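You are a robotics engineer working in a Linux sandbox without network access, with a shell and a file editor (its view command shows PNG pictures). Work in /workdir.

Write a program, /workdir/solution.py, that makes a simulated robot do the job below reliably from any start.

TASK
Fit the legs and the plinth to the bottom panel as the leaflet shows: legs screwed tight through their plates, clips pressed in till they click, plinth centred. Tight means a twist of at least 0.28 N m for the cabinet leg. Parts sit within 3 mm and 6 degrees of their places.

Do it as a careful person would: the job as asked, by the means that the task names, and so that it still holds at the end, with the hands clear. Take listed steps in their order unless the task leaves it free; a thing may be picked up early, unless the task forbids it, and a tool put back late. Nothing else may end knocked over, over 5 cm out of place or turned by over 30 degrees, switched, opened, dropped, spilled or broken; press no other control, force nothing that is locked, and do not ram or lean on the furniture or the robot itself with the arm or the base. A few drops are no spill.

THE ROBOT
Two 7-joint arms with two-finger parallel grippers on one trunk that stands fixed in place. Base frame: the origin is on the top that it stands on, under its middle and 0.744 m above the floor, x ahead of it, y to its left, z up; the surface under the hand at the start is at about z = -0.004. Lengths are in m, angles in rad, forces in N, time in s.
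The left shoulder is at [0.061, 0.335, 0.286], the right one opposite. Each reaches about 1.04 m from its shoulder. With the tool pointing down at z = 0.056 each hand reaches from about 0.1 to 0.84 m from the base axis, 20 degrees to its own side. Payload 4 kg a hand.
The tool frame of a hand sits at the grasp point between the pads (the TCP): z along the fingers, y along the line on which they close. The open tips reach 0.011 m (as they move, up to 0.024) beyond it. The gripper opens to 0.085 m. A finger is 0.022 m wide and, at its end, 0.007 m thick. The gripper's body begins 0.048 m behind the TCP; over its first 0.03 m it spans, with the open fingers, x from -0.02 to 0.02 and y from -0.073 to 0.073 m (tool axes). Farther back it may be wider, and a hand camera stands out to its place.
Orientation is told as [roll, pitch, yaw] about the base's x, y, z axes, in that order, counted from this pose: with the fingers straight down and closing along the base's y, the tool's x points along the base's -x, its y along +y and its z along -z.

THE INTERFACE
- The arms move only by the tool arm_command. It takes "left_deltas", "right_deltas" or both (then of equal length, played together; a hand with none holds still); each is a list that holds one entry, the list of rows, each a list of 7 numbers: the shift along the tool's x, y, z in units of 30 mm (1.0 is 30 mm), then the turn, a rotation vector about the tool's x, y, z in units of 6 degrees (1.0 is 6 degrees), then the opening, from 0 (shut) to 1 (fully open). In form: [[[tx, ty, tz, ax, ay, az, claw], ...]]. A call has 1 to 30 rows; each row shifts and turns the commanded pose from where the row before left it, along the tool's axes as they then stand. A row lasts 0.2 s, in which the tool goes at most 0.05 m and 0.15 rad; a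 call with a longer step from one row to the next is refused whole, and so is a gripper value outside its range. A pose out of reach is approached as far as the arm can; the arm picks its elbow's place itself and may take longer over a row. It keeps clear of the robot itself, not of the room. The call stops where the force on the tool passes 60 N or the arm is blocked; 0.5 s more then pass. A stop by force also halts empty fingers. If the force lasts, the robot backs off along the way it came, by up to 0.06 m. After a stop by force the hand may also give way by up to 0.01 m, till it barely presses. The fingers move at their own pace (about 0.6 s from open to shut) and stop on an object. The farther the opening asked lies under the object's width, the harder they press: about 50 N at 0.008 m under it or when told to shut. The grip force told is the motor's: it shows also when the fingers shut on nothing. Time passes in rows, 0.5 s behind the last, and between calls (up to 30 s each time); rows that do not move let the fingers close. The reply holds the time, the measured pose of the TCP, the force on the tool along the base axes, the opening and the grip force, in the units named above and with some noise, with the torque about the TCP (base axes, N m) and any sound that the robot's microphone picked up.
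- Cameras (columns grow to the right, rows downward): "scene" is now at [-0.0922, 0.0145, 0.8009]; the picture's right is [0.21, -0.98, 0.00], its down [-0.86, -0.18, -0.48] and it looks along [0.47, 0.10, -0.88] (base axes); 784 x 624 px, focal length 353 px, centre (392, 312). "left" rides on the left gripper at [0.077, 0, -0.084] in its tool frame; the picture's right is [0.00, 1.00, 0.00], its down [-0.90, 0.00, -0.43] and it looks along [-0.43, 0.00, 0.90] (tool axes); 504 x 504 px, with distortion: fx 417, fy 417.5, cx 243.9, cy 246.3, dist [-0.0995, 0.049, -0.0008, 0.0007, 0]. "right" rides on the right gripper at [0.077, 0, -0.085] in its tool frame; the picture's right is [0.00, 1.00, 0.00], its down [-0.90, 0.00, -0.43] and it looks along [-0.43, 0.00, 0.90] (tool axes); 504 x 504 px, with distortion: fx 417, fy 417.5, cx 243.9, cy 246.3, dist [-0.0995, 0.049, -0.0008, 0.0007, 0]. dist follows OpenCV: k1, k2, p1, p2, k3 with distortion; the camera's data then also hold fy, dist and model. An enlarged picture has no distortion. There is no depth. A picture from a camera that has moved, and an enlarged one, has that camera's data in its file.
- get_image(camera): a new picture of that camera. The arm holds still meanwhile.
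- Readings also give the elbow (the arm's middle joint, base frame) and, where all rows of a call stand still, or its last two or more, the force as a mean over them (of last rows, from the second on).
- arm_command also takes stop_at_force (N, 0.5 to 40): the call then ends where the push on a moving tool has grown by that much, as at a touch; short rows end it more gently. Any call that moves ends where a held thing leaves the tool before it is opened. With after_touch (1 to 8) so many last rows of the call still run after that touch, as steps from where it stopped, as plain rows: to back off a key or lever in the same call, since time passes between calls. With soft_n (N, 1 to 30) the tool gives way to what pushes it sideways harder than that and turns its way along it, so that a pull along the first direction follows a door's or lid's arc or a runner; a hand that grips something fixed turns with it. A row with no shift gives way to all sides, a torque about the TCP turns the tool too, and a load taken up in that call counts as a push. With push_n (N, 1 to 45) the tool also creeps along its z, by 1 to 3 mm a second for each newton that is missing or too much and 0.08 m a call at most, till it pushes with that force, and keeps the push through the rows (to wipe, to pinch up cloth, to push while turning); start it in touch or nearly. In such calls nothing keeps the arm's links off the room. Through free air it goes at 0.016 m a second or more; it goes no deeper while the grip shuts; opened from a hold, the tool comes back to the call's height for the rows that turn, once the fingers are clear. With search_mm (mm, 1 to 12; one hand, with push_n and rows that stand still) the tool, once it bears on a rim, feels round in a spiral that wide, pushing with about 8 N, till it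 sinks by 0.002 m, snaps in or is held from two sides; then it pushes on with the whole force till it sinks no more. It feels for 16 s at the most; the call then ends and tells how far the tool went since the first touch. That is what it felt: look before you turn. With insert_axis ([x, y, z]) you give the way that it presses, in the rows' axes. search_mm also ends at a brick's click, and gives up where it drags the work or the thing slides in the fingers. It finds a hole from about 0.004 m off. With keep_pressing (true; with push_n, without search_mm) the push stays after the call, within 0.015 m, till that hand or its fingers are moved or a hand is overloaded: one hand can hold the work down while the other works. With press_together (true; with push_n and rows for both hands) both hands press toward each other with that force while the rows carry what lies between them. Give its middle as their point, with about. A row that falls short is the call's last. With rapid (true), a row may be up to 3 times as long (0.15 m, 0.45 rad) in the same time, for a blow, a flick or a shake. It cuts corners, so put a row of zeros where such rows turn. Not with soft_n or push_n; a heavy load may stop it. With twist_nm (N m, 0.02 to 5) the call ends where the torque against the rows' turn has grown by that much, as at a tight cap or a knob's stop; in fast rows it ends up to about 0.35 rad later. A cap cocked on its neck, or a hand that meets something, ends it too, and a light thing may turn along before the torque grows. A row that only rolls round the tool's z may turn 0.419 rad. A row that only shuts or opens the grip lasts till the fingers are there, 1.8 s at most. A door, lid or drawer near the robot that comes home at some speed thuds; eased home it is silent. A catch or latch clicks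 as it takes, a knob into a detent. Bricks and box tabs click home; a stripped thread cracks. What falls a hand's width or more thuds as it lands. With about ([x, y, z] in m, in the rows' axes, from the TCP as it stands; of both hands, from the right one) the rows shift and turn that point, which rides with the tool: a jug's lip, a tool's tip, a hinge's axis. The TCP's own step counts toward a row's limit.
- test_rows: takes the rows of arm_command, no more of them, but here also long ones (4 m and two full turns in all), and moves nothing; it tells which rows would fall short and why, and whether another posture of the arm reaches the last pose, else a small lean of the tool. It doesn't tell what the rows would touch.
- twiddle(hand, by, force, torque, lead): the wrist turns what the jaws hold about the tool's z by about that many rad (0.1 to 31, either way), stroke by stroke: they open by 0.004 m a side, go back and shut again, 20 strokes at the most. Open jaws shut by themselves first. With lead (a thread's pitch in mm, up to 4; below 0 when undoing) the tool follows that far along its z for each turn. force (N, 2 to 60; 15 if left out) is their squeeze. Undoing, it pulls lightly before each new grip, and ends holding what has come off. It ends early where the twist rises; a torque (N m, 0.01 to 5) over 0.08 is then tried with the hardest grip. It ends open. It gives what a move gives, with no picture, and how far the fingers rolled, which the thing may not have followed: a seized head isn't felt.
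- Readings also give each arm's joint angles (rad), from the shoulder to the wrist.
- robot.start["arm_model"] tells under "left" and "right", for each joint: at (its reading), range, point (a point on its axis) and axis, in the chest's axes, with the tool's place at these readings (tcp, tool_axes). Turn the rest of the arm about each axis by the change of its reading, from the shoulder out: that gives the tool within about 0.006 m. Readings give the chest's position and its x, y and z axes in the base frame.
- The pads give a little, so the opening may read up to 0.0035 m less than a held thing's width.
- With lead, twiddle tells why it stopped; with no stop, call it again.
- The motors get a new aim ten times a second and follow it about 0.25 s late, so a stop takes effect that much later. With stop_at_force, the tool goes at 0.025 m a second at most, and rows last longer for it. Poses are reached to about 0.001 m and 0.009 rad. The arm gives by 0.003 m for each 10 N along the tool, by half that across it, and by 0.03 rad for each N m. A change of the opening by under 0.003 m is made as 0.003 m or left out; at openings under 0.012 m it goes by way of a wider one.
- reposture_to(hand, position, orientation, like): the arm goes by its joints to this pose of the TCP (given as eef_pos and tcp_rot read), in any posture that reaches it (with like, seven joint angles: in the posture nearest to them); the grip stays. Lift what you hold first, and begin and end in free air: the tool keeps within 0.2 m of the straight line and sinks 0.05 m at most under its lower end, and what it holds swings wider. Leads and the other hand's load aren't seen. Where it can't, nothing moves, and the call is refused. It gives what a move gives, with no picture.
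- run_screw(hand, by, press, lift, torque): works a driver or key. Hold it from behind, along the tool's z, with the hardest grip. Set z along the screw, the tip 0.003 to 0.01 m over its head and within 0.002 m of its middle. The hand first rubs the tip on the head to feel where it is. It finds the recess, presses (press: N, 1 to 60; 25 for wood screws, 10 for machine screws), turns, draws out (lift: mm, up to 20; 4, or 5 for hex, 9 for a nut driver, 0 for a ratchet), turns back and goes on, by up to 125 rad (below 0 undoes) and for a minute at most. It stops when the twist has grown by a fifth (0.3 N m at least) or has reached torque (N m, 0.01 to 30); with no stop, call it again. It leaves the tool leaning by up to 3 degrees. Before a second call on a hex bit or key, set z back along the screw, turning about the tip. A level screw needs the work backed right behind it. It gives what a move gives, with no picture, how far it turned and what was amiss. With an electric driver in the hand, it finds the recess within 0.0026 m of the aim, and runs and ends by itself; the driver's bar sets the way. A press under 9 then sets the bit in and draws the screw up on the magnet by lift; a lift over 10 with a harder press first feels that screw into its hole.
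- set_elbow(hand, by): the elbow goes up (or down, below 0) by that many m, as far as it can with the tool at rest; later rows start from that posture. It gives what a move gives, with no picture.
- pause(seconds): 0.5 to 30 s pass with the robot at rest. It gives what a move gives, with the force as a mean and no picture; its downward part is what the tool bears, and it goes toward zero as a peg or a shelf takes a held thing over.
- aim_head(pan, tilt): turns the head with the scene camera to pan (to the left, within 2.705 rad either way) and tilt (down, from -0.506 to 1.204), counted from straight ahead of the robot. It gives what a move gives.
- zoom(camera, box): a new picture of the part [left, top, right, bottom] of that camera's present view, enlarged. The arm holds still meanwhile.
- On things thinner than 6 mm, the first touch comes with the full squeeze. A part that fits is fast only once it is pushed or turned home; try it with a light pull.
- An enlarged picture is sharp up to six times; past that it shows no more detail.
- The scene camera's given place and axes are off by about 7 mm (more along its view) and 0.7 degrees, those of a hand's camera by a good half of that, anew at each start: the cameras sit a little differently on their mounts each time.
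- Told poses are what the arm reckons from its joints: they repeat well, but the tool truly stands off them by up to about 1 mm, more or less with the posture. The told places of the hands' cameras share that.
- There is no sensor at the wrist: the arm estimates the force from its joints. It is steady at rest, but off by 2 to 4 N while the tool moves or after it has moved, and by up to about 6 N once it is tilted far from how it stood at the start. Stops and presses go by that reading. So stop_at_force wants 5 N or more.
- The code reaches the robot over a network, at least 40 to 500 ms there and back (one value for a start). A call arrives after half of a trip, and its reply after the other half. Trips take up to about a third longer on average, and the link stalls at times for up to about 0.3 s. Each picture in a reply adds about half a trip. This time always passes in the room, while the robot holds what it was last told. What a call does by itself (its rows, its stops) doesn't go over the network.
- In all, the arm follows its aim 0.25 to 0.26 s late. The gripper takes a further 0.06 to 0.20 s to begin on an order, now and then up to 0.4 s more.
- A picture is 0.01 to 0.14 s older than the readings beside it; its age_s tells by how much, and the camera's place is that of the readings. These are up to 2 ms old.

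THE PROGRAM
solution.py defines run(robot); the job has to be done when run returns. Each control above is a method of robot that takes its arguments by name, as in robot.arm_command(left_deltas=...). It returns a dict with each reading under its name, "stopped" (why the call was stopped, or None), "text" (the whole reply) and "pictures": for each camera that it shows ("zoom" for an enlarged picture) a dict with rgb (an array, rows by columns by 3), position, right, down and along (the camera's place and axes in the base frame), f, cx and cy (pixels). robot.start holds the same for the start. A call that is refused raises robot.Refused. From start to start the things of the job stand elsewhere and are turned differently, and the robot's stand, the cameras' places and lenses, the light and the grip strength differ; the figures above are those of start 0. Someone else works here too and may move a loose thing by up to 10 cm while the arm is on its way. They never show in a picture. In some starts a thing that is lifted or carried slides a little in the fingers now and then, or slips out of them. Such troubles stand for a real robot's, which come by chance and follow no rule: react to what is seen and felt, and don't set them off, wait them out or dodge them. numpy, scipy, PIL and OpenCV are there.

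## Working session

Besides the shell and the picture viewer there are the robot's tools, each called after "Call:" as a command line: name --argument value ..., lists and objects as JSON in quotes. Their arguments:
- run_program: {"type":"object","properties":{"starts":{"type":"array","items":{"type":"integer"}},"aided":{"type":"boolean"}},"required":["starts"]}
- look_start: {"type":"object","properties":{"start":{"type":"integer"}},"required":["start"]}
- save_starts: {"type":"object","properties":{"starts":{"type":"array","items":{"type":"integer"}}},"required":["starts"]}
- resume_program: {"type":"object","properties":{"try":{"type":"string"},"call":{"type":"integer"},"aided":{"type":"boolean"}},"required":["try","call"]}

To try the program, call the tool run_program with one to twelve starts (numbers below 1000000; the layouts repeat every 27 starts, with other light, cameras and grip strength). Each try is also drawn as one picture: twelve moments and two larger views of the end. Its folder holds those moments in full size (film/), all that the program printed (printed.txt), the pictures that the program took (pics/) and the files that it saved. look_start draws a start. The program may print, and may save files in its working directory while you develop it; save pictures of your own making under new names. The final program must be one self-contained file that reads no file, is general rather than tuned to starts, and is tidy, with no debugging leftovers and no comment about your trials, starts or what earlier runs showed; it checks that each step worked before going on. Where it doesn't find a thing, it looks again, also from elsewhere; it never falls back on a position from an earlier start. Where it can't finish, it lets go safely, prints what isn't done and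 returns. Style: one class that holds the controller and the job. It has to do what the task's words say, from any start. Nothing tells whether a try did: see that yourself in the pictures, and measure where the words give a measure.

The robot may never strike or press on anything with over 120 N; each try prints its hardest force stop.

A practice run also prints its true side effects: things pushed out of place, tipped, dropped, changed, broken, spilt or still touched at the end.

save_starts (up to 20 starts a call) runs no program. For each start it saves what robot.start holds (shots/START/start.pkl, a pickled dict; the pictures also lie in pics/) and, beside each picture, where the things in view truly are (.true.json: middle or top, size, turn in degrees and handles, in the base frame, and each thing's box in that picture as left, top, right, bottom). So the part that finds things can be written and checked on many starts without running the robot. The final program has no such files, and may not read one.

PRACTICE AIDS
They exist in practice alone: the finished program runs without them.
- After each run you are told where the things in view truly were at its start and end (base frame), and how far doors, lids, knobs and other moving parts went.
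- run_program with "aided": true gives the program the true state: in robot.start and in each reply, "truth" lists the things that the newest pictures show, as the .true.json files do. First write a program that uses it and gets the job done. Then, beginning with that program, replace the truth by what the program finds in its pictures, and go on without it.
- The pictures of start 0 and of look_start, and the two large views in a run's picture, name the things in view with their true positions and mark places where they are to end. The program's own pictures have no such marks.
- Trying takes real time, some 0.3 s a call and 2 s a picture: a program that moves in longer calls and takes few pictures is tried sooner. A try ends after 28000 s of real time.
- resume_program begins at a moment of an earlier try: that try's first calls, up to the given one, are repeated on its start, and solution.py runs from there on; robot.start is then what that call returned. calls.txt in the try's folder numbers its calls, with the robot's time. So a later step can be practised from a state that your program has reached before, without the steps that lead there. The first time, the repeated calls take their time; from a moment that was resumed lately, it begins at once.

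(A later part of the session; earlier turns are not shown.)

```bash
cd /workdir && cat src/a_geom.py src/b_shapes.py src/c_vision.py
```

```text
import itertools
from types import SimpleNamespace

import cv2
import numpy as np
from scipy.sparse.csgraph import dijkstra
from scipy.spatial import ConvexHull
from scipy.spatial.transform import Rotation

HANDS = ("left", "right")
X, Y, Z = np.eye(3)
FINGERS_DOWN = np.diag([-1.0, 1.0, -1.0, 1.0])


# ---------------------------------------------------------------- poses

def unit(v):
    return v / np.maximum(np.linalg.norm(v, axis=-1, keepdims=True), 1e-12)


def shift(v):
    """The 4x4 pose (or poses) of a plain shift."""
    v = np.asarray(v, float)
    pose = np.tile(np.eye(4), v.shape[:-1] + (1, 1))
    pose[..., :3, 3] = v
    return pose


def turn(axis, angle=1.0):
    """The 4x4 pose (or poses) of a turn by the rotation vector axis * angle."""
    vectors = np.asarray(angle, float)[..., None] * axis
    pose = np.tile(np.eye(4), vectors.shape[:-1] + (1, 1))
    matrices = Rotation.from_rotvec(vectors.reshape(-1, 3)).as_matrix()
    pose[..., :3, :3] = matrices.reshape(vectors.shape[:-1] + (3, 3))
    return pose


def inverse(pose):
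    return np.linalg.inv(pose)


def apply(pose, points):
    """Points (n, 3) carried by a pose, or by each of many poses."""
    return points @ np.swapaxes(pose[..., :3, :3], -1, -2) + pose[..., None, :3, 3]


def place_of(pose, point=(0.0, 0.0, 0.0)):
    return pose[..., :3, :3] @ np.asarray(point, float) + pose[..., :3, 3]


def turn_of(pose):
    return Rotation.from_matrix(pose[..., :3, :3]).as_rotvec()


def heading(v):
    return np.arctan2(v[..., 1], v[..., 0])


def wrap(angle):
    return (angle + np.pi) % (2 * np.pi) - np.pi


def length(v):
    return np.linalg.norm(v, axis=-1)


# ---------------------------------------------------------------- shapes (drawn in mm)

def lathe(profile, at=(0, 0), sides=40):
    """The corners of a round body with the given (radius, z) profile."""
    a = np.arange(sides) * 2 * np.pi / sides
    return np.vstack([np.c_[at[0] + r * np.cos(a), at[1] + r * np.sin(a), np.full(sides, z)] for r, z in profile])


def block(xs, ys, zs):
    return np.array(list(itertools.product(xs, ys, zs)), float)


def inside(solids, points):
    found = np.zeros(len(points), bool)
    for planes in solids:
        found |= (points @ planes[:, :3].T + planes[:, 3]).max(1) < 0
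    return found


def crossed(solids, points, target):
    """Which of the lines from the points to the target pass through one of the convex solids."""
    found = np.zeros(len(points), bool)
    for planes in solids:
        start = points @ planes[:, :3].T + planes[:, 3] + 5e-5
        rate = (target - points) @ planes[:, :3].T
        at = -start / np.where(np.abs(rate) < 1e-12, 1e-12, rate)
        found |= np.where(rate < -1e-12, at, 0).max(1).clip(0) < np.where(rate < -1e-12, 1, at).min(1).clip(None, 1)
    return found


def make_shape(pieces, holes=(), spacing=2.0):
    """A model of convex pieces [(corners, colour)] and holes [(x, y, z, radius, +-1)], with points on its edges."""
    hulls = [ConvexHull(corners * 1e-3) for corners, _ in pieces]
    solids = [np.unique(hull.equations.round(7), axis=0) for hull in hulls]
    rows = []
    for hull in hulls:
        for i, neighbours in enumerate(hull.neighbors):
            for j in neighbours[neighbours > i]:
                n1, n2 = hull.equations[i, :3], hull.equations[j, :3]
                if n1 @ n2 < 0.9999:
                    a, b = hull.points[np.intersect1d(hull.simplices[i], hull.simplices[j])]
                    count = max(1, round(length(b - a) * 1e3 / spacing))
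                    rows += [(a + (b - a) * (k + 0.5) / count, (b - a) / count, n1, n2) for k in range(count)]
    rows = np.array(rows)
    point, n1, n2 = rows[:, 0], rows[:, 2], rows[:, 3]
    filled = sum(inside(solids, point + 2e-4 * way).astype(int) for way in (n1 + n2, n1 - 0.9 * n2, n2 - 0.9 * n1))
    rows = list(rows[filled % 2 == 0])
    for x, y, z, radius, side in holes:
        for a in np.arange(16) * np.pi / 8:
            out = np.array([np.cos(a), np.sin(a), 0.0]) * radius * 1e-3
            rows.append(np.array([np.array([x, y, z]) * 1e-3 + out, np.cross(Z, out) * np.pi / 8, side * Z, side * Z]))
    rows = np.array(rows)
    random = np.random.default_rng(0)
    faces = np.concatenate([hull.points[hull.simplices] for hull in hulls])
    area = length(np.cross(faces[:, 1] - faces[:, 0], faces[:, 2] - faces[:, 0]))
    pick = random.choice(len(faces), 300, p=area / area.sum())
    skin = np.einsum("nk,nkj->nj", random.dirichlet([1, 1, 1], len(pick)), faces[pick])
    outward = np.concatenate([hull.equations[:, :3] for hull in hulls])[pick]
    colour = np.concatenate([np.full(len(hull.simplices), c) for hull, (_, c) in zip(hulls, pieces)])[pick]
    return SimpleNamespace(
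        solids=solids, pieces=[hull.points[hull.vertices] for hull in hulls],
        corners=np.vstack([hull.points[hull.vertices] for hull in hulls]),
        edge=rows[:, 0], along=rows[:, 1], n1=rows[:, 2], n2=rows[:, 3],
        sharp=~((0.8 < (rows[:, 2] * rows[:, 3]).sum(1)) & ((rows[:, 2] * rows[:, 3]).sum(1) < 0.9999)),
        skin=skin, outward=outward, colour=colour)


DARK, RED, METAL, WHITE, GREY = range(5)
SOCKETS = np.array([(x, y, 0) for x in (-112, 112) for y in (-50, 50)]) * 1e-3
CLIP_SEATS = np.array([(x, -88, 0) for x in (-50, 50)]) * 1e-3
PANEL_HOLES = ([(x * 1e3, y * 1e3, 0, 8, 1) for x, y, _ in SOCKETS]
               + [(x * 1e3 + np.sign(x) * 34, y * 1e3, 0, 3.5, 1) for x, y, _ in SOCKETS]
               + [(x * 1e3 + side, y * 1e3, 0, 3.5, 1) for x, y, _ in CLIP_SEATS for side in (-11, 11)])

# Each part's origin lies on the face that bears when it is fitted; its z then points up.
SHAPES = {
    "panel": make_shape([(block((-160, 160), (-100, 100), (-16, 0)), WHITE)], PANEL_HOLES, 6),
    "plate": make_shape(
        [(lathe([(24, 0), (24, 6)]), DARK), (lathe([(17, 6), (17, 22)]), DARK),
         (np.array([(x, s * y, z) for x, y in ((10, 20), (40, 10), (42, 8.6), (43, 6.2))
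                    for s in (-1, 1) for z in (0, 6)]), DARK),
         (lathe([(6, -6), (7.5, -4.5), (7.5, 0)], sides=20), DARK),
         (lathe([(2, -6), (3, -4.5), (3, 0)], (34, 0), 12), DARK)],
        [(0, 0, 22, 4.6, 1), (0, 0, -6, 4.6, -1)]),
    "leg": make_shape(
        [(lathe([(3, -32), (3.9, -31), (3.9, 0)], sides=16), METAL), (lathe([(15, 0), (15, 48)]), METAL),
         (lathe([(20, 48), (21, 49), (21, 63), (20, 64)]), DARK)]),
    "clip": make_shape(
        [(block((-17, 17), (-9.5, 9.5), (0, 4)), RED), (block((-17, 17), (5.5, 9.5), (4, 24)), RED),
         (block((-17, 17), (-9.5, -5.5), (4, 24)), RED)]
        + [(lathe([(1.8, -7), (3, -5), (3, 0)], (x, 0), 12), RED) for x in (-11, 11)]),
    "plinth": make_shape([(block((-150, 150), (-5, 5), (0, 76)), GREY)], spacing=5),
}


def make_pads(opening):
    """The two finger pads in the tool's frame."""
    tip = finger_reach(opening) * 1e3
    arc = [(6 + 5 * np.cos(a), tip - 5 + 5 * np.sin(a)) for a in np.linspace(0, np.pi / 2, 6)] + [(11, tip - 37.5)]
    return make_shape([(np.array([(s * x, side * (opening * 500 + y), z) for x, z in arc for s in (-1, 1)
                                  for y in (0, 6.5)]), DARK) for side in (-1, 1)])


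def finger_reach(opening):
    """How far the finger tips stand beyond the TCP: the pads swing on links of 57 mm."""
    return np.sqrt(0.0572 ** 2 - (opening / 2 - 0.0053) ** 2) - 0.0326


def finger_blocks(opening):
    """Corners of blocks in the tool's frame that hold the fingers, as far as the hand's camera sees them."""
    y, z = opening * 500, finger_reach(opening) * 1e3
    blocks = [block((-11.3, 11.3), (y - 0.4, y + 7), (z - 38, z)), block((-8, 8), (y + 5, y + 15), (z - 45, z - 9)),
              np.vstack([block((-20, 20), (y - 0.5, y + 22), (z - 50, z - 37)), block((-20, 20), (5, 70), (-75,))])]
    return [corners * [1, side, 1] * 1e-3 for corners in blocks for side in (-1, 1)]


# ---------------------------------------------------------------- pictures

def make_view(picture, correction=np.eye(4)):
    """A picture with its camera's pose, and its colours as brightness, redness and yellowness."""
    pose = shift(picture["position"])
    pose[:3, :3] = Rotation.from_matrix(np.c_[picture["right"], picture["down"], picture["along"]]).as_matrix()
    mix = np.array([[0.3, 0.4, 0.3], [1, -1, 0], [0, 1, -1]], np.float32)
    colour = cv2.transform(np.log(np.asarray(picture["rgb"], np.float32) + 10), mix)
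    return SimpleNamespace(rgb=picture["rgb"], colour=colour, pose=pose @ correction, f=picture["f"],
                           centre=np.array([picture["cx"], picture["cy"]]) - 0.5,
                           size=np.array(colour.shape[1::-1]), blind=np.zeros(colour.shape[:2], np.uint8))


def project(view, points):
    local = (points - view.pose[:3, 3]) @ view.pose[:3, :3]
    return local[..., :2] / np.maximum(local[..., 2:], 1e-3) * view.f + view.centre


def back_project(view, pixels, height):
    """Where the rays through the pixels meet the level plane at that height."""
    flat = (np.asarray(pixels, float) - view.centre) / view.f
    rays = np.concatenate([flat, np.ones_like(flat[..., :1])], -1) @ view.pose[:3, :3].T
    eye = view.pose[:3, 3]
    return eye + rays * ((height - eye[2]) / np.minimum(rays[..., 2], -1e-3))[..., None]


def in_sight(view, pixels, border=2):
    ok = ((pixels > border) & (pixels < view.size - 1 - border)).all(-1)
    index = np.where(ok[..., None], pixels, 0).round().astype(int)
    return ok & (view.blind[index[..., 1], index[..., 0]] == 0)


def hide(view, corners):
    """Mark the part of the picture that a convex body hides."""
    local = apply(inverse(view.pose), corners)
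    pixels = local[:, :2] / np.maximum(local[:, 2], 0.05 * length(local))[:, None] * view.f + view.centre
    cv2.fillConvexPoly(view.blind, cv2.convexHull(pixels.round().astype(np.int32)), 1)


def hide_balls(view, balls):
    ring = lathe([(1, 0)], sides=16)
    for ball in balls:
        sight = ball[:3] - place_of(view.pose)
        if sight @ view.pose[:3, 2] > 0.3 * length(sight) and length(sight) > 1.2 * ball[3]:
            across = unit(np.cross(sight, view.pose[:3, 0]))
            axes = np.array([across, np.cross(unit(sight), across), unit(sight)])
            hide(view, ball[:3] + (1.08 * ball[3] + 0.004) * ring @ axes)


def sample(image, pixels):
    pixels = np.asarray(pixels, np.float32)
    return cv2.remap(image, pixels, None, cv2.INTER_LINEAR, borderMode=cv2.BORDER_REPLICATE)


def visible_edges(shape, eye):
    """The numbers of the edge points that an eye (in the shape's frame) sees."""
    sight = eye - shape.edge
    front1, front2 = (sight * shape.n1).sum(1) > 0, (sight * shape.n2).sum(1) > 0
    index = np.flatnonzero((front1 != front2) | (front1 & shape.sharp))
    return index[~crossed(shape.solids, shape.edge[index], eye)]


def drawn_edges(shape, pose, view):
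    """The shape's edge points in a picture: numbers, pixels, normals, and whether they are on the outline."""
    eye = place_of(inverse(pose) @ view.pose)
    index = visible_edges(shape, eye)
    index = index[in_sight(view, project(view, apply(pose, shape.edge[index])))]
    points = shape.edge[index]
    pixels = project(view, apply(pose, points))
    along = unit(project(view, apply(pose, points + 0.1 * shape.along[index])) - pixels)
    sight = unit(points - eye)
    side = 4e-4 * unit(np.cross(sight, shape.along[index]))
    outline = ~(crossed(shape.solids, points + side + 0.4 * sight, eye)
                & crossed(shape.solids, points - side + 0.4 * sight, eye))
    return index, pixels, along[:, ::-1] * [1, -1], outline


def find_edges(image, pixels, normals, span):
    """For each pixel the offset along its normal to the best edge within span, and that edge's contrast."""
    steps = np.linspace(-1.25, 1.25, 21) * span
    line = pixels[:, None] + steps[:, None] * normals[:, None]
    aside = (normals[:, ::-1] * [1, -1])[:, None] * max(1.0, span / 6)
    profile = sum(sample(image, line + k * aside) for k in (-1, 0, 1)) / 3
    gap = 1 if span > 6 else 2
    contrast = length(profile[:, 2 * gap:] - profile[:, :-2 * gap])
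    steps = steps[gap:-gap]
    peak = (contrast[:, 1:-1] >= contrast[:, :-2]) & (contrast[:, 1:-1] >= contrast[:, 2:])
    merit = peak * contrast[:, 1:-1] / (contrast[:, 1:-1] + 0.15) * np.exp(-(steps[1:-1] / span) ** 2)
    rows, best = np.arange(len(pixels)), merit.argmax(1) + 1
    a, b, c = (contrast[rows, best + k] for k in (-1, 0, 1))
    fraction = (0.5 * (a - c) / np.minimum(a - 2 * b + c, -1e-9)).clip(-1, 1)
    return steps[best] + fraction * span / 8, (b - np.percentile(contrast, 25, axis=1)) * (merit.max(1) > 0)


def fit_pose(shape, pose, views, spans=(4, 3, 2, 1.2, 0.8, 0.6), slack=None):
    """Draw the shape's edges on to those in the pictures, looking as far as the spans (mm) say.

    slack is the 6x6 stiffness that ties the pose (shift and turn in its own frame) to the first guess.
    Returns the pose and the share of the edges that were found in place.
    """
    guess = pose
    slack = np.diag([0.02 ** -2] * 3 + [0.4 ** -2] * 3) if slack is None else slack
    share = 0.0
    for span in np.array(spans) * 1e-3:
        off = inverse(guess) @ pose
        matrix, vector = slack.copy(), -slack @ np.r_[place_of(off), turn_of(off)]
        found = total = 0.0
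        for view in views:
            index, pixels, normals, outline = drawn_edges(shape, pose, view)
            if len(index) < 8:
                continue
            points = shape.edge[index]
            scale = view.f / length(apply(pose, points) - place_of(view.pose)).mean()
            reach = max(span * scale, 2.5)
            blur = round(min(max(reach / 10, 0.6), 3.0), 1)
            offset, contrast = find_edges(cv2.GaussianBlur(view.colour, (0, 0), blur), pixels, normals, reach)
            worth = np.where(outline, 1.0, 0.5)
            trust = contrast ** 2 / (contrast ** 2 + 0.06 ** 2) / (1 + (offset / (0.4 * reach)) ** 2) ** 2
            moves = [np.broadcast_to(axis, points.shape) for axis in np.eye(3)] + [np.cross(axis, points) for axis in np.eye(3)]
            slopes = np.stack([((project(view, apply(pose, points + 1e-5 * move)) - pixels) * normals).sum(1) * 1e5
                               for move in moves], 1)
            weighted = slopes.T * worth * trust / reach ** 2
            matrix += weighted @ slopes
            vector += weighted @ offset
            found, total = found + worth @ trust, total + worth.sum()
        if total == 0:
            return guess, 0.0
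        step = np.linalg.solve(matrix, vector)
        pose, share = pose @ shift(step[:3]) @ turn(step[3:]), found / total
    return pose, share


def edge_maps(view, zoom):
    """For eight directions, how near each pixel of the picture, scaled by zoom, is to an edge across it."""
    image = cv2.resize(view.colour, None, fx=zoom, fy=zoom, interpolation=cv2.INTER_AREA)
    across, down = (cv2.Sobel(image, cv2.CV_32F, k, 1 - k, scale=0.25) for k in (1, 0))
    cosine, sine = (across ** 2 - down ** 2).sum(2), (2 * across * down).sum(2)
    power = np.hypot(cosine, sine) + 1e-9
    maps = []
    for angle in np.arange(8) * np.pi / 4:
        agree = ((cosine * np.cos(angle) + sine * np.sin(angle)) / power).clip(0) ** 2
        spread = cv2.dilate((agree * power / (power + 0.12 ** 2)).astype(np.float32), np.ones((3, 3)))
        maps.append(cv2.GaussianBlur(spread, (0, 0), 0.8))
    return np.array(maps)


def score_shifts(maps, zoom, view, points, layers, shifts):
    """For each shift of the points, the mean of the maps' values under them."""
    pixels = (project(view, points.astype(np.float32) + shifts[:, None].astype(np.float32)) + 0.5) * zoom
    column, row = np.moveaxis(pixels.astype(int), -1, 0)
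    return maps[layers, row.clip(0, maps.shape[1] - 1), column.clip(0, maps.shape[2] - 1)].mean(1)


def direction_layers(normals):
    return np.round(heading(normals) * 8 / np.pi).astype(int) % 8


def grid(*spans, step):
    """Shifts in steps, up to each span either way."""
    return block(*[np.arange(-(span // step), span // step + 1) * step for span in spans])
```

```bash
cd /workdir && cat src/d_room.py src/e_arm.py
```

```text
# ---------------------------------------------------------------- the room

BENCH_DEPTH = 0.8
TALLEST = 0.28
CELL = 0.0025
MAP_CORNER = np.array([-0.5, -1.25])
MAP_SIZE = (680, 1000)
LEVELS = np.array([6, 10, 14, 16, 19, 22, 25, 28, 32, 36, 40, 44, 52, 64, 82, 92, 104, 125, 155, 195, 240, 280]) * 1e-3


def cell_of(points):
    index = np.floor((points[..., :2] - MAP_CORNER) / CELL).astype(int).clip(0, np.subtract(MAP_SIZE, 1))
    return index[..., 0], index[..., 1]


def cells_round(low, high):
    """The slices of the height map that cover a box, and the middles of their cells."""
    (i0, j0), (i1, j1) = cell_of(low), cell_of(high)
    return np.s_[i0:i1 + 1, j0:j1 + 1], (np.moveaxis(np.mgrid[i0:i1 + 1, j0:j1 + 1], 0, -1) + 0.5) * CELL + MAP_CORNER


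def stamp(heights, shape, pose):
    """Raise the height map to the top of a shape."""
    for corners, planes in zip(shape.pieces, shape.solids):
        corners, planes = apply(pose, corners), planes @ inverse(pose)
        box, middles = cells_round(corners.min(0), corners.max(0))
        rate = np.where(np.abs(planes[:, 2]) < 1e-6, 1e-6, planes[:, 2])
        at = -(middles @ planes[:, :2].T + planes[:, 3]) / rate
        top, bottom = at[..., rate > 0].min(-1), at[..., rate < 0].max(-1)
        heights[box] = np.maximum(heights[box], np.where(top >= bottom, top, 0))


def distance_field(heights):
    """For each cell and level, how far (mm) it is to the nearest thing that stands so high."""
    limits = (LEVELS + np.r_[0.003, LEVELS[:-1]]) / 2
    slices = [cv2.convertScaleAbs(cv2.distanceTransform((heights < limit).astype(np.uint8), cv2.DIST_L2, 5).clip(0, 100),
                                  alpha=CELL * 1e3) for limit in limits]
    return cv2.merge(slices)


def field_gap(field, balls):
    """The gap between each ball, its height counted from the bench, and the things in the height map."""
    aside = (field[cell_of(balls)].astype(np.float32) * 1e-3 - CELL / 2).clip(0)
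    above = (balls[..., 2:3] - LEVELS).astype(np.float32).clip(0)
    return np.sqrt((aside ** 2 + above ** 2).min(-1)) - balls[..., 3]


def find_bench(views):
    """The bench is a reddish strip: the way toward the wall, and how far along it its two edges lie."""
    cell = 0.006
    xs, ys = np.meshgrid(np.arange(-0.6, 1.3, cell), np.arange(-1.3, 1.3, cell), indexing="ij")
    ground = np.stack([xs, ys, 0 * xs], -1)
    slope, count = np.zeros(xs.shape + (2,)), np.zeros(xs.shape)
    for view in views:
        pixels = project(view, ground)
        seen = cv2.erode(in_sight(view, pixels).astype(np.uint8), np.ones((7, 7))) > 0
        warmth = cv2.GaussianBlur(sample(cv2.GaussianBlur(view.colour, (0, 0), 1), pixels) @ [0, 1, 0.25], (0, 0), 1)
        slope += np.stack(np.gradient(warmth), -1) * seen[..., None]
        count += seen
    slope /= np.maximum(count, 1)[..., None]
    strong = length(slope) > 0.006
    spots, rising, weight = ground[strong], unit(slope[strong]), np.minimum(length(slope[strong]) / 0.02, 1)
    marks = np.arange(-0.5, 1.0, cell)
    options = []
    for angle in np.radians(np.arange(-80, 80, 0.5)):
        way = np.array([np.cos(angle), np.sin(angle), 0])
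        agree = rising @ way[:2]
        votes = np.histogram(spots @ way, marks, weights=weight * np.sign(agree) * (np.abs(agree) > 0.95))[0]
        votes = np.convolve(votes, [1, 2, 3, 2, 1], "same")
        middle = marks[:-1] + cell / 2
        depth = middle[None] - middle[:, None]
        score = np.sqrt(votes.clip(0))[:, None] + np.sqrt((-votes).clip(0))[None]
        score *= (np.abs(depth - BENCH_DEPTH) < 0.035) & (middle[:, None] < 0.05)
        front, back = np.unravel_index(score.argmax(), score.shape)
        options.append((score.max(), angle, middle[front], middle[back]))
    _, angle, front, back = max(options)
    return SimpleNamespace(way=turn(Z, angle)[:3, 0], along=turn(Z, angle)[:3, 1], front=front, back=back)


# ---------------------------------------------------------------- the arms

def other_hand(hand):
    return HANDS[hand == "left"]


def make_arm(model, chest):
    """The arm's joint axes and tool pose with all joints at zero, where it stands straight up."""
    pose, points, axes = chest, [], []
    for at, point, axis in zip(model["at"], np.array(model["point"]), unit(np.array(model["axis"]))):
        points.append(place_of(pose, point))
        axes.append(pose[:3, :3] @ axis)
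        pose = pose @ shift(point) @ turn(axis, -at) @ shift(-point)
    tool = shift(model["tcp"])
    tool[:3, :3] = Rotation.from_matrix(np.transpose(model["tool_axes"])).as_matrix()
    low, high = np.transpose(model["range"])
    return SimpleNamespace(points=np.array(points), axes=np.array(axes), tool=pose @ tool, low=low, high=high,
                           sense=np.sign(np.sum(axes, 1)))


def forward(arm, angles):
    """For postures (n, 7): the joints' places (n, 7, 3) and the tool's poses (n, 4, 4)."""
    pose, places = np.tile(np.eye(4), (len(angles), 1, 1)), []
    for point, axis, angle in zip(arm.points, arm.axes, np.transpose(angles)):
        places.append(place_of(pose, point))
        pose = pose @ (shift(point) @ turn(axis, angle) @ shift(-point))
    return np.stack(places, 1), pose @ arm.tool


def solve_posture(arm, poses, swing):
    """Postures for tool poses (n, 4, 4), the elbow swung aside from its top by swing; and their room to the limits."""
    shoulder, elbow, wrist = arm.points[[1, 3, 5], 2]
    upper, fore = elbow - shoulder, wrist - elbow
    span = place_of(poses, (0, 0, wrist - arm.tool[2, 3])) - [*arm.points[0, :2], shoulder]
    far, way = length(span), unit(span)
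    bend = np.arccos(((far ** 2 - upper ** 2 - fore ** 2) / (2 * upper * fore)).clip(-1, 1))
    rise = np.arctan2(fore * np.sin(bend), upper + fore * np.cos(bend))[:, None]
    top = unit(Z - way * way[:, 2:])
    swing = np.broadcast_to(swing, far.shape)[:, None]
    up = np.cos(rise) * way + np.sin(rise) * (np.cos(swing) * top + np.sin(swing) * np.cross(way, top))
    out = span - upper * up
    lean = np.where(((out - up * (out * up).sum(1, keepdims=True))[:, :2] * up[:, :2]).sum(1) >= 0, 1, -1)
    q1, q2 = heading(up * lean[:, None]), lean * np.arccos(up[:, 2].clip(-1, 1))
    frame = (turn(Z, q1) @ turn(Y, q2))[:, :3, :3]
    q3 = heading(np.einsum("nji,nj->ni", frame, out))
    frame = frame @ (turn(Z, q3) @ turn(Y, bend))[:, :3, :3]
    rest = np.swapaxes(frame, 1, 2) @ poses[:, :3, :3] @ arm.tool[:3, :3].T
    flip = np.where(np.abs(heading(rest[:, :, 2])) < 2.0, 1, -1)
    q5, q6 = heading(rest[:, :, 2] * flip[:, None]), flip * np.arccos(rest[:, 2, 2].clip(-1, 1))
    q7 = np.arctan2(flip * rest[:, 2, 1], -flip * rest[:, 2, 0])
    angles = np.stack([q1, q2, q3, bend, q5, q6, q7], 1) * arm.sense
    return angles, np.minimum(np.minimum(angles - arm.low, arm.high - angles).min(1), bend - 0.2)


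def hand_balls(opening):
    """Balls (x, y, z, radius) in the tool's frame that fill the fingers, the gripper, its cameras and the wrist."""
    y, z = opening * 500, finger_reach(opening) * 1e3
    half = [(x, y + 3.3, z - back, 4) for x, back in ((-6, 4), (0, 4), (6, 4), (-7.3, 9), (7.3, 9), (-7.3, 15),
                                                      (7.3, 15), (-7.3, 23), (7.3, 23), (-7.3, 32), (7.3, 32))]
    half += [(0, y + 7, z - 19, 7.5), (0, y + 8, z - 29, 9)]
    half += [(x, y + 11, z - 46, 13) for x in (-7, 7)] + [(x, y / 2 + 12, z / 2 - 57, 14) for x in (-7, 7)]
    half += [(0, y + 20, z - 53, 11), (0, 0.6 * y + 40, z / 2 - 57, 12), (0, 0.3 * y + 53, -76, 16), (0, 42, -88, 20)]
    half += [(0, 20, -75, 26), (81, 10, -92, 27), (58, 25, -168, 28)]
    middle = [(0, 0, -105, 39), (0, 0, -135, 42), (45, 0, -120, 25), (0, 0, -170, 48), (0, 0, -215, 48),
              (0, 0, -260, 52), (0, 0, -310, 62)]
    return np.vstack([half, np.multiply(half, [1, -1, 1, 1]), middle]) * 1e-3


def carried_balls(balls, poses):
    centres = apply(poses, balls[:, :3])
    return np.concatenate([centres, np.broadcast_to(balls[:, 3:], centres.shape[:-1] + (1,))], -1)


def link_balls(places):
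    """Balls (n, m, 4) that fill the upper arm and the forearm."""
    balls = []
    for a, b, parts in ((1, 3, ((0.2, 62), (0.4, 52), (0.6, 52), (0.8, 62), (1, 75))),
                        (3, 5, ((0.2, 62), (0.4, 52), (0.6, 48), (0.8, 52)))):
        for share, radius in parts:
            balls.append(np.c_[places[:, a] + share * (places[:, b] - places[:, a]), np.full(len(places), radius * 1e-3)])
    return np.stack(balls, 1)


def column_balls(arm):
    """Balls that fill the column on which the arm stands."""
    x, y, top = *arm.points[0, :2], arm.points[1, 2]
    return np.array([(x, y, z, 0.052) for z in np.arange(0, top - 0.05, 0.03)] + [(x, y, top, 0.072)])


MAST_BALLS = np.array([(-0.03, 0, z, 0.035) for z in np.arange(0.0, 0.75, 0.03)]
                      + [(0, 0, 0.02, 0.06), (-0.08, 0, 0.8, 0.1)])


def ball_gap(balls, others):
    """The least gap between each set of balls (n, m, 4) and the other balls (k, 4)."""
    flat = balls.reshape(-1, 4)
    square = (flat[:, :3] ** 2).sum(1)[:, None] - 2 * flat[:, :3] @ others[:, :3].T + (others[:, :3] ** 2).sum(1)
    return ((np.sqrt(square.clip(0)) - others[:, 3]).min(1) - flat[:, 3]).reshape(balls.shape[:2]).min(1)
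```

```bash
cd /workdir && cat src/m_robot.py; cat dev/trace.py dev/e3.py dev/lib.py dev/sub.py
```

```text
# ---------------------------------------------------------------- the robot and its job

FULL_OPENING = 0.085
STEREO_STEPS = np.array([(0, 0, 0), (0.12, -0.07, 0), (-0.07, -0.12, 0)])
SWINGS = np.array([0, 0.3, -0.3, 0.65, -0.65])


class PlinthBaseJob:
    """Drives the two arms through the leaflet's steps. A step that goes wrong raises RuntimeError."""

    def __init__(self, robot):
        self.robot = robot
        self.state = dict(robot.start)
        chest = shift(self.state["chest position"])
        self.arm = {hand: make_arm(self.state["arm_model"][hand], chest) for hand in HANDS}
        self.opening = dict.fromkeys(HANDS, FULL_OPENING)
        self.held = dict.fromkeys(HANDS)
        self.told_mount = {hand: inverse(self.tool(hand)) @ make_view(self.state["pictures"][hand]).pose
                           for hand in HANDS}
        self.mount = dict(self.told_mount)
        self.bench = None
        self.top = 0.0
        self.heights = np.full(MAP_SIZE, TALLEST, np.float32)
        self.parts = []
        self.field = distance_field(self.heights)

    # ------------------------------------------------------------ readings and plain moves

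    def call(self, name, **arguments):
        try:
            reply = getattr(self.robot, name)(**arguments)
        except self.robot.Refused as refusal:
            raise RuntimeError(f"{name} was refused: {refusal}") from None
        self.state.update(reply)
        return reply

    def tool(self, hand):
        pose = shift(self.state[hand + "_eef_pos"])
        pose[:3, :3] = Rotation.from_euler("xyz", self.state[hand + "_tcp_rot"]).as_matrix()
        return pose @ FINGERS_DOWN

    def posture(self, hand):
        return np.array(self.state[hand + "_joint angles"])

    def gap(self, hand):
        return self.state[hand + "_opening"]

    def force(self, hand):
        return np.array(self.state[hand + "_force"])

    def play(self, hand, steps, **options):
        """Play steps (poses, each in the frame of the one before) as rows; returns why they were stopped, if so."""
        claw = min(self.opening[hand] / FULL_OPENING, 1.0)
        rows = [[*map(float, place_of(step) / 0.03), *map(float, turn_of(step) / np.radians(6)), float(claw)]
                for step in steps]
        for first in range(0, len(rows), 30):
            reply = self.call("arm_command", **{hand + "_deltas": [rows[first:first + 30]]}, **options)
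            if reply["stopped"]:
                return reply["stopped"]
        return None

    def line(self, hand, goal, pace=0.04, **options):
        """Go straight to a tool pose, by at most pace a row."""
        start = self.tool(hand)
        change = inverse(start) @ goal
        count = int(max(length(place_of(change)) / pace, length(turn_of(change)) / 0.13)) + 1
        share = np.linspace(0, 1, count + 1)
        poses = shift(share[:, None] * place_of(change)) @ turn(turn_of(change), share)
        return self.play(hand, inverse(poses[:-1]) @ poses[1:], **options)

    def glide(self, hand, goal, pace=0.04):
        """A straight move through free air."""
        stopped = self.line(hand, goal, pace)
        if stopped:
            raise RuntimeError(stopped)

    def grip(self, hand, opening):
        self.opening[hand] = min(opening, FULL_OPENING)
        self.play(hand, [np.eye(4)])

    # ------------------------------------------------------------ keeping clear

    def map_obstacles(self, without=()):
        heights = self.heights.copy()
        for part in self.parts:
            if not any(part is other for other in without):
                stamp(heights, SHAPES[part.kind], shift(-self.top * Z) @ part.pose)
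        self.field = distance_field(heights)

    def body_balls(self, hand):
        places, tool = forward(self.arm[hand], self.posture(hand)[None])
        return np.vstack([link_balls(places)[0], carried_balls(hand_balls(self.gap(hand)), tool)[0]])

    def load_balls(self, hand):
        """Balls in the tool's frame for the hand as it is now, with what it holds."""
        balls, held = hand_balls(self.gap(hand)), self.held[hand]
        if held is None:
            return balls
        skin = apply(held.pose, SHAPES[held.kind].skin[:60])
        return np.vstack([balls, np.c_[skin, np.full(len(skin), 0.015 if held.kind == "plinth" else 0.005)]])

    def room_gap(self, balls):
        """For each set of balls (n, m, 4) the least gap to the wall, the mast and the things on the bench."""
        things = field_gap(self.field, balls - [0, 0, self.top, 0])
        wall = self.bench.back - 0.015 - balls[..., :3] @ self.bench.way - balls[..., 3]
        over = balls[..., 2] - self.top - balls[..., 3]
        over = np.where(balls[..., 3] < 0.0045, (over - 0.001) * 10, over)
        return np.minimum(np.minimum(np.minimum(things, wall), over).min(1), ball_gap(balls, MAST_BALLS))

    def hand_gap(self, balls, poses):
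        balls = carried_balls(balls, poses)
        columns = np.vstack([column_balls(arm) for arm in self.arm.values()])
        return np.minimum(self.room_gap(balls), ball_gap(balls, columns))

    def arm_gap(self, hand, postures, balls=None):
        """The least gap that the arm keeps in each posture; with balls, also the hand, and to the other arm."""
        other = other_hand(hand)
        places, tools = forward(self.arm[hand], postures)
        links = link_balls(places)
        gap = np.minimum(self.room_gap(links), ball_gap(links, column_balls(self.arm[other])))
        if balls is None:
            return gap
        moving = np.concatenate([links, carried_balls(balls, tools)], 1)
        return np.minimum(np.minimum(gap, self.hand_gap(balls, tools)), ball_gap(moving, self.body_balls(other)) - 0.02)

    def best_posture(self, hand, paths, start):
        """For tool paths (n, k, 4, 4): the posture to begin each in, and its cost (infinite where there is none)."""
        count, stops = paths.shape[:2]
        poses = np.broadcast_to(paths[:, None], (count, len(SWINGS), stops, 4, 4)).reshape(-1, 4, 4)
        angles, room = solve_posture(self.arm[hand], poses, np.tile(np.repeat(SWINGS, stops), count))
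        angles, room = angles.reshape(-1, stops, 7), room.reshape(-1, stops).min(1)
        fine = (room > 0.03) & (np.abs(np.diff(angles, axis=1)).max((1, 2), initial=0) < 1.0)
        cost = np.full(len(angles), np.inf)
        if fine.any():
            gap = self.arm_gap(hand, angles[fine].reshape(-1, 7)).reshape(-1, stops).min(1)
            straight_wrist = (0.35 - np.abs(angles[fine, :, 5]).min(1)).clip(0)
            cost[fine] = (np.where(gap > 0.012, 0, np.inf) + 6 * (0.25 - room[fine]).clip(0) + 3 * straight_wrist
                          + 0.25 * np.abs(angles[fine, 0] - start).max(1))
        cost = cost.reshape(count, -1) + np.abs(SWINGS)
        best = cost.argmin(1)
        return angles.reshape(count, -1, stops, 7)[np.arange(count), best, 0], cost.min(1)

    def route(self, hand, goal):
        """Postures that lead to the goal by clear, straight joint moves, or None."""
        arm, start, balls = self.arm[hand], self.posture(hand), self.load_balls(hand)
        random = np.random.default_rng(0)
        nodes = [start, goal]
        for end in (start, goal):
            for height in (0.06, 0.14, 0.25, 0.36):
                raised = shift(height * Z) @ forward(arm, end[None])[1]
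                options = solve_posture(arm, np.repeat(raised, len(SWINGS), 0), SWINGS)[0]
                nodes.append(options[length(options - end).argmin()])
        for share in random.uniform(0, 1, 120):
            node = start + (goal - start) * (share + random.normal(0, 0.25, 7)).clip(0, 1)
            nodes.append(node + random.normal([0, -0.4, 0, 0, 0, 0, 0], [0.3, 0.3, 0.1, 0.35, 0.3, 0.4, 0.1]))
        nodes = np.array(nodes).clip(arm.low + 0.01, arm.high - 0.01)
        gaps = self.arm_gap(hand, nodes, balls)
        keep = (gaps > 0.03) | (np.arange(len(nodes)) < 2)
        nodes, gaps = nodes[keep], gaps[keep]
        apart = np.abs(nodes[:, None] - nodes[None])
        costs, cleared = apart.max(2) + 0.1 * apart.sum(2) + 0.4, set()
        for _ in range(400):
            before = dijkstra(costs, indices=0, return_predecessors=True)[1]
            if before[1] < 0:
                break
            chain = [1]
            while chain[0] != 0:
                chain.insert(0, before[chain[0]])
            for a, b in zip(chain, chain[1:]):
                if (a, b) not in cleared:
                    way = np.linspace(nodes[a], nodes[b], int(apart[a, b].max() / 0.04) + 3)
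                    gone = np.linspace(0, apart[a, b].max(), len(way))
                    wanted = np.minimum(gaps[a] + 0.04 * gone, gaps[b] + 0.04 * gone[::-1]).clip(None, 0.024) - 0.004
                    if (self.arm_gap(hand, way, balls) < wanted).any():
                        costs[a, b] = costs[b, a] = np.inf
                        break
                    cleared.add((a, b))
            else:
                return list(nodes[chain[1:]])
        return None

    def swing_to(self, hand, goal):
        """A straight joint move, in halves wherever the tool would stray far from a straight line."""
        start = self.posture(hand)
        poses = forward(self.arm[hand], np.linspace(start, goal, 21))[1]
        path = place_of(poses)
        stray = length(path - np.linspace(path[0], path[-1], 21)).max()
        if stray > 0.16 or path[:, 2].min() < path[[0, -1], 2].min() - 0.035:
            self.swing_to(hand, (start + goal) / 2)
            self.swing_to(hand, goal)
            return
        angles = Rotation.from_matrix((poses[-1] @ FINGERS_DOWN)[:3, :3]).as_euler("xyz")
        reply = self.call("reposture_to", hand=hand, position=path[-1].tolist(), orientation=angles.tolist(),
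                          like=goal.tolist())
        if reply["stopped"]:
            raise RuntimeError(reply["stopped"])

    def travel(self, hand, goal):
        nodes = self.route(hand, goal)
        if nodes is None:
            raise RuntimeError(f"no clear way for the {hand} arm")
        for node in nodes:
            self.swing_to(hand, node)

    def park(self, hand):
        """Fold the arm up on its own side, out of the other one's way."""
        arm, side = self.arm[hand], 1 if hand == "left" else -1
        now = self.posture(hand)
        bearings = np.radians(np.arange(60, 171, 10))
        options = np.array([[side * b, -0.15, 0, 1.75, 0, 1.2, 0] for b in bearings]) * arm.sense
        options[:, 6] = now[6].clip(-2.5, 2.5)
        gap = self.arm_gap(hand, options, self.load_balls(hand))
        goal = options[(np.abs(bearings - 1.4) + 100 * (0.05 - gap).clip(0)).argmin()]
        if np.abs(goal - now).max() > 0.2:
            self.travel(hand, goal)

    def go(self, hand, goal):
        """Bring the arm to a posture, with the other one parked first if it stands anywhere near."""
        way = np.linspace(self.posture(hand), goal, 12)
        places, tools = forward(self.arm[hand], way)
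        moving = np.concatenate([link_balls(places), carried_balls(self.load_balls(hand), tools)], 1)
        gaps = ball_gap(moving, self.body_balls(other_hand(hand)))
        if gaps.min() < 0.05 or gaps[-1] < 0.16:
            self.park(other_hand(hand))
        self.travel(hand, goal)

    # ------------------------------------------------------------ looking

    def robot_balls(self, camera):
        """The balls of the robot that may hide something from a camera, but for those of its own hand."""
        balls = [MAST_BALLS[:-1] if camera == "scene" else MAST_BALLS]
        for hand in HANDS:
            links = link_balls(forward(self.arm[hand], self.posture(hand)[None])[0])[0]
            balls += [column_balls(self.arm[hand]), links if hand == camera else self.body_balls(hand)]
        return np.vstack(balls)

    def look(self, camera, points=None):
        """A picture, enlarged round the points if there are any, with what the robot hides marked blind."""
        start = self.robot.start["pictures"][camera]
        size = np.array(np.shape(start["rgb"])[1::-1])
        low, high = np.zeros(2), size
        if points is not None:
            lens = SimpleNamespace(pose=self.tool(camera) @ self.mount[camera], f=0.98 * start["f"],
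                                   centre=np.array([start["cx"], start["cy"]]))
            pixels = project(lens, points).clip(0, size)
            side = min(max(np.ptp(pixels, axis=0).max() + 30, 110), size.min())
            low = ((pixels.min(0) + pixels.max(0) - side) / 2).clip(0, size - side)
            high = low + side
        picture = self.call("zoom", camera=camera, box=[int(v) for v in (*low, *high)])["pictures"]["zoom"]
        if camera == "scene":
            view = make_view(picture)
        else:
            view = make_view(picture, inverse(self.told_mount[camera]) @ self.mount[camera])
            view.tool = view.pose @ inverse(self.mount[camera])
            for corners in finger_blocks(self.gap(camera)):
                hide(view, apply(view.tool, corners))
        hide_balls(view, self.robot_balls(camera))
        return view

    def calibrate(self, hand):
        """Find how the hand's camera truly sits, from where it sees the finger pads."""
        self.grip(hand, 0.06)
        pads, tool = make_pads(self.gap(hand)), self.tool(hand)
        view = self.look(hand)
        view.blind[:] = 0
        index, _, normals, _ = drawn_edges(pads, view.tool, view)
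        shifts = grid(0.012, 0.012, 0.016, step=0.0012) @ view.pose[:3, :3].T
        scores = score_shifts(edge_maps(view, 0.4), 0.4, view, apply(view.tool, pads.edge[index]),
                              direction_layers(normals), shifts)
        slack = np.diag([0.004 ** -2] * 3 + [0.015 ** -2] * 3)
        fits = [fit_pose(pads, guess, [view], (2, 1.5, 1, 0.7, 0.7), slack)
                for guess in shift(shifts[np.argsort(-scores)[:8]]) @ view.tool]
        pose = max(fits, key=lambda fit: fit[1])[0]
        self.mount[hand] = inverse(pose) @ view.pose
        views = [self.look(hand, apply(tool, corners)) for corners in pads.pieces]
        for view in views:
            view.blind[:] = 0
        pose, share = fit_pose(pads, views[0].tool, views, (0.8, 0.6, 0.4, 0.3, 0.25, 0.25), slack)
        self.mount[hand] = inverse(pose) @ views[0].pose
        self.grip(hand, FULL_OPENING)
        return share

    def find_wall(self):
        views = []
        for pan in (-0.9, 0.0, 0.9):
            self.call("aim_head", pan=pan, tilt=1.15)
            views.append(self.look("scene"))
        self.bench = find_bench(views)

    def find_viewpoint(self, target, distance, hands=HANDS):
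        """The hand and posture that put a camera most nearly over the target, with room to shift about."""
        leans = [(0, 0)] + list(itertools.product((0.2, 0.4, 0.65), np.arange(8) * np.pi / 4))
        lean, bearing, roll = np.array([(*pair, r) for pair in leans for r in np.arange(12) * np.pi / 6]).T
        cameras = (shift(target) @ turn(Z, bearing) @ turn(Y, lean) @ turn(Z, roll - bearing) @ shift(distance * Z)
                   @ turn(X, np.pi - 0.08))
        sight = target + np.linspace(0.15, 1, 12)[:, None] * (place_of(cameras) - target)[:, None]
        sight = np.concatenate([sight, np.full(sight.shape[:2] + (1,), 0.02)], -1)
        fixed = np.vstack([MAST_BALLS] + [column_balls(arm) for arm in self.arm.values()])
        hidden = (np.minimum(field_gap(self.field, sight[:, 2:] - [0, 0, self.top, 0]).min(1), ball_gap(sight, fixed)) < 0)
        options = []
        for hand in hands:
            paths = cameras[:, None] @ shift(STEREO_STEPS * distance) @ inverse(self.mount[hand])
            gap = self.hand_gap(self.load_balls(hand), paths.reshape(-1, 4, 4)).reshape(len(paths), -1).min(1)
            clear = np.flatnonzero(gap > 0.02)
            if len(clear):
                postures, cost = self.best_posture(hand, paths[clear], self.posture(hand))
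                cost += 2 * lean[clear] + 5 * hidden[clear]
                options.append((cost.min(), hand, postures[cost.argmin()]))
        cost, hand, posture = min(options, key=lambda option: option[0], default=(np.inf, None, None))
        if cost == np.inf:
            raise RuntimeError("no camera can be brought over that place")
        return hand, posture

    def scan(self, target, distance):
        hand, posture = self.find_viewpoint(target, distance)
        self.go(hand, posture)
        camera = self.tool(hand) @ self.mount[hand]
        views = [self.look(hand)]
        for step in STEREO_STEPS[1:] * distance:
            self.glide(hand, camera @ shift(step) @ inverse(self.mount[hand]))
            views.append(self.look(hand))
        return views


# ======== dev tracing
import time as _time, pickle as _pickle
np.set_printoptions(precision=4,suppress=True,linewidth=170)
def show(T): return 'p=%s r=%s'%(np.round(place_of(T)*1e3,2),np.round(np.degrees(turn_of(T)),2))
_LOG=open('trace.txt','w',buffering=1); _T0=_time.time(); _VIEWS=open('views.pkl','wb'); _N=[0]
def log(*a): print(*a,file=_LOG)
_call=PlinthBaseJob.call
def _traced(self,name,**k):
    t=_time.time(); c0=self.state.get('clock')
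    h=k.get('hand') or ('left' if 'left_deltas' in k else 'right' if 'right_deltas' in k else None)
    q0=self.posture(h) if h else None
    try: r=_call(self,name,**k)
    except RuntimeError as e: log('   REFUSED',name,e,{a:np.round(b,3) if isinstance(b,list) else b for a,b in k.items() if 'deltas' not in a}); raise
    _N[0]+=1
    if h and name!='test_rows':
        extra={a:b for a,b in k.items() if 'deltas' not in a and a not in('hand','position','orientation','like')}
        if 'like' in k: extra='dq %.2f off %.2f q %s'%(np.abs(q0-k['like']).max(),np.abs(self.posture(h)-k['like']).max(),np.round(self.posture(h),2))
        news={a:b for a,b in r.items() if not a.startswith(('left','right','chest','head','hardest','stops so')) and a not in('text','pictures','truth','clock','stopped')}
        log('   #%d t=%.1f(+%.1f) real %.0f(+%.1f)'%(_N[0],r['clock'],r['clock']-c0,_time.time()-_T0,_time.time()-t),name[:9],h[0],'p',r[h+'_eef_pos'],'F',r[h+'_force'],'T',r[h+'_wrist_torque'],'w',r[h+'_opening'],r[h+'_grasp_force'],extra or '',('STOP '+r['stopped']) if r['stopped'] else '',news or '')
    return r
PlinthBaseJob.call=_traced
_look=PlinthBaseJob.look; _NV=[0]
def _tlook(self,camera,*a,**k):
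    v=_look(self,camera,*a,**k); import sys,glob
    v.n=_NV[0]; _NV[0]+=1
    d={a:b for a,b in vars(v).items() if a not in('colour','rgb','blind')}
    d.update(blind=cv2.imencode('.png',v.blind)[1],file=max(glob.glob('pics/*_zoom.png'),key=lambda f:int(f[5:].split('_')[0])),camera=camera,why=sys._getframe(1).f_code.co_name,truth=self.state.get('truth'),
             state={a:b for a,b in self.state.items() if a.startswith(('left_','right_','clock'))},bench=self.bench,top=self.top,mount=dict(self.mount),told=dict(self.told_mount),
             parts=[dict(vars(p)) for p in self.parts],held={h:(dict(vars(x)) if x else None) for h,x in self.held.items()})
    _pickle.dump(d,_VIEWS); _VIEWS.flush()
    log('   view',v.n,camera,d['why'],d['file'])
    return v
PlinthBaseJob.look=_tlook
def run(robot):
    j=PlinthBaseJob(robot)
    for h in HANDS: log('cal',h,j.calibrate(h),show(j.mount[h]@inverse(j.told_mount[h])))
    j.find_wall(); b=j.bench; log(b)
    for h in HANDS:
        T=j.tool(h); j.glide(h,shift((0.35-T[2,3])*Z)@T)
    if abs(j.state['left_eef_pos'][1]+0.057)<0.01:
        T=shift([0.35,0.05,0.36])@turn(Y,1.0)@turn(Z,0.)@FINGERS_DOWN
        T=shift([0.35,0.1,0.36])@turn(Y,0.45)@turn(Z,np.pi)@FINGERS_DOWN
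        q,c=j.best_posture('left',T[None,None],j.posture('left')); log(q,c); j.go('left',q[0]); j.look('left'); j.call('aim_head',pan=-1.2,tilt=1.1); j.look('left')
    v=make_view(robot.start['pictures']['scene']); g=back_project(v,v.centre,0); u=g@b.along
    for du,dv,z in ((0,0.45,0),(-0.1,0.17,0.08),(-0.42,0.17,0.08),(-0.38,0.55,0),(0.38,0.55,0),(0.38,0.2,0)):
        try: j.scan((u+du)*b.along+(b.back-dv)*b.way+z*Z,0.52)
        except RuntimeError as e: log('FAIL',du,dv,e); print('FAIL',du,dv,e)
    for h in HANDS: log('cal',h,j.calibrate(h),show(j.mount[h]@inverse(j.told_mount[h])))
import glob,json,pickle,sys,time,os
for _f in sorted(glob.glob('/workdir/src/*.py')): exec(compile(open(_f).read(),_f,'exec'))
np.set_printoptions(precision=4,suppress=True,linewidth=170)
def load(path,corr=np.eye(4)):
    d=json.load(open(path.replace('.png','.json'))); d['rgb']=cv2.imread(path)[...,::-1].copy()
    if 'dist' in d:
        K=np.array([[d['f'],0,d['cx']-.5],[0,d['fy'],d['cy']-.5],[0,0,1]]); K2=K.copy(); K2[1,1]=d['f']
        d['rgb']=cv2.undistort(d['rgb'],K,np.array(d['dist']),None,K2)
    return make_view(d,corr)
def draw(view,items,k=1):
    im=cv2.resize(np.ascontiguousarray(view.rgb[...,::-1]),None,fx=k,fy=k,interpolation=cv2.INTER_CUBIC)
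    for shape,pose in items:
        idx,px,n,o=drawn_edges(shape,pose,view)
        for p,oo in zip(px,o): cv2.circle(im,tuple(int(v) for v in np.round(((p+.5)*k-.5)*16)),14,(0,255,0) if oo else (255,255,0),-1,cv2.LINE_AA,4)
    return im
def sheet(ims,cols,out='/workdir/tmp/a.png',size=None):
    if size: ims=[cv2.resize(i,None,fx=size/max(i.shape[:2]),fy=size/max(i.shape[:2]),interpolation=cv2.INTER_AREA) for i in ims]
    H=max(i.shape[0] for i in ims); W=max(i.shape[1] for i in ims)
    ims=[cv2.copyMakeBorder(i,0,H-i.shape[0],0,W-i.shape[1],0) for i in ims]
    while len(ims)%cols: ims.append(np.zeros_like(ims[0]))
    cv2.imwrite(out,np.vstack([np.hstack(ims[k:k+cols]) for k in range(0,len(ims),cols)]))
def show(T): return 'p=%s r=%s'%(np.round(place_of(T)*1e3,2),np.round(np.degrees(turn_of(T)),2))
M0=shift([0.0767,-0.0005,-0.0833]); M0[:3,:3]=np.c_[[0,1,0],unit(np.array([-0.9025,0,-0.4307])),unit(np.array([-0.4307,0,0.9025]))]
def records(run):
    run=run if run.startswith('/') else '/workdir/runs/'+run
    f=open(run+'/views.pkl','rb'); out=[]
    while True:
        try: d=pickle.load(f)
        except (EOFError,pickle.UnpicklingError): return out
        d['run']=run; out.append(d)
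def unpack(d):
    v=load(d['run']+'/'+d['file'])
    for a,b in d.items(): setattr(v,a,b)
    v.blind=cv2.imdecode(d['blind'],0); return v
def offline(d):
    "a job object in the state of a recorded view"
    s=int(d['run'].split('start')[-1])%27
    j=PlinthBaseJob(SimpleNamespace(start=pickle.load(open(f'/workdir/shots/{s}/start.pkl','rb'))))
    j.state.update(d['state']); j.bench=d['bench']; j.top=d['top']; j.mount=d['mount']; j.told_mount=d['told']
    j.parts=[SimpleNamespace(**p) for p in d['parts']]; j.held={h:(SimpleNamespace(**x) if x else None) for h,x in d['held'].items()}
    return j
def sub(f,a,b,n=1):
    f=f if f.startswith('/') else '/workdir/src/'+f
    s=open(f).read(); assert s.count(a)>=1,(f,a); assert n==0 or s.count(a)==n,(s.count(a),a); open(f,'w').write(s.replace(a,b))
def redef(f,name,new):
    "replace a whole def (top-level or method) by new text"
    import re
    f=f if f.startswith('/') else '/workdir/src/'+f
    L=open(f).read().split('\n')
    i=[k for k,l in enumerate(L) if re.match(r'\s*def '+name+r'\(',l)]; assert len(i)==1,(name,i); i=i[0]
    ind=len(L[i])-len(L[i].lstrip()); j=i+1
    while j<len(L) and (not L[j].strip() or len(L[j])-len(L[j].lstrip())>ind): j+=1
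    while not L[j-1].strip(): j-=1
    new=new.strip('\n')
    if not new:
        while j<len(L) and not L[j].strip(): j+=1
    open(f,'w').write('\n'.join(L[:i]+(new.split('\n') if new else [])+L[j:]))
```

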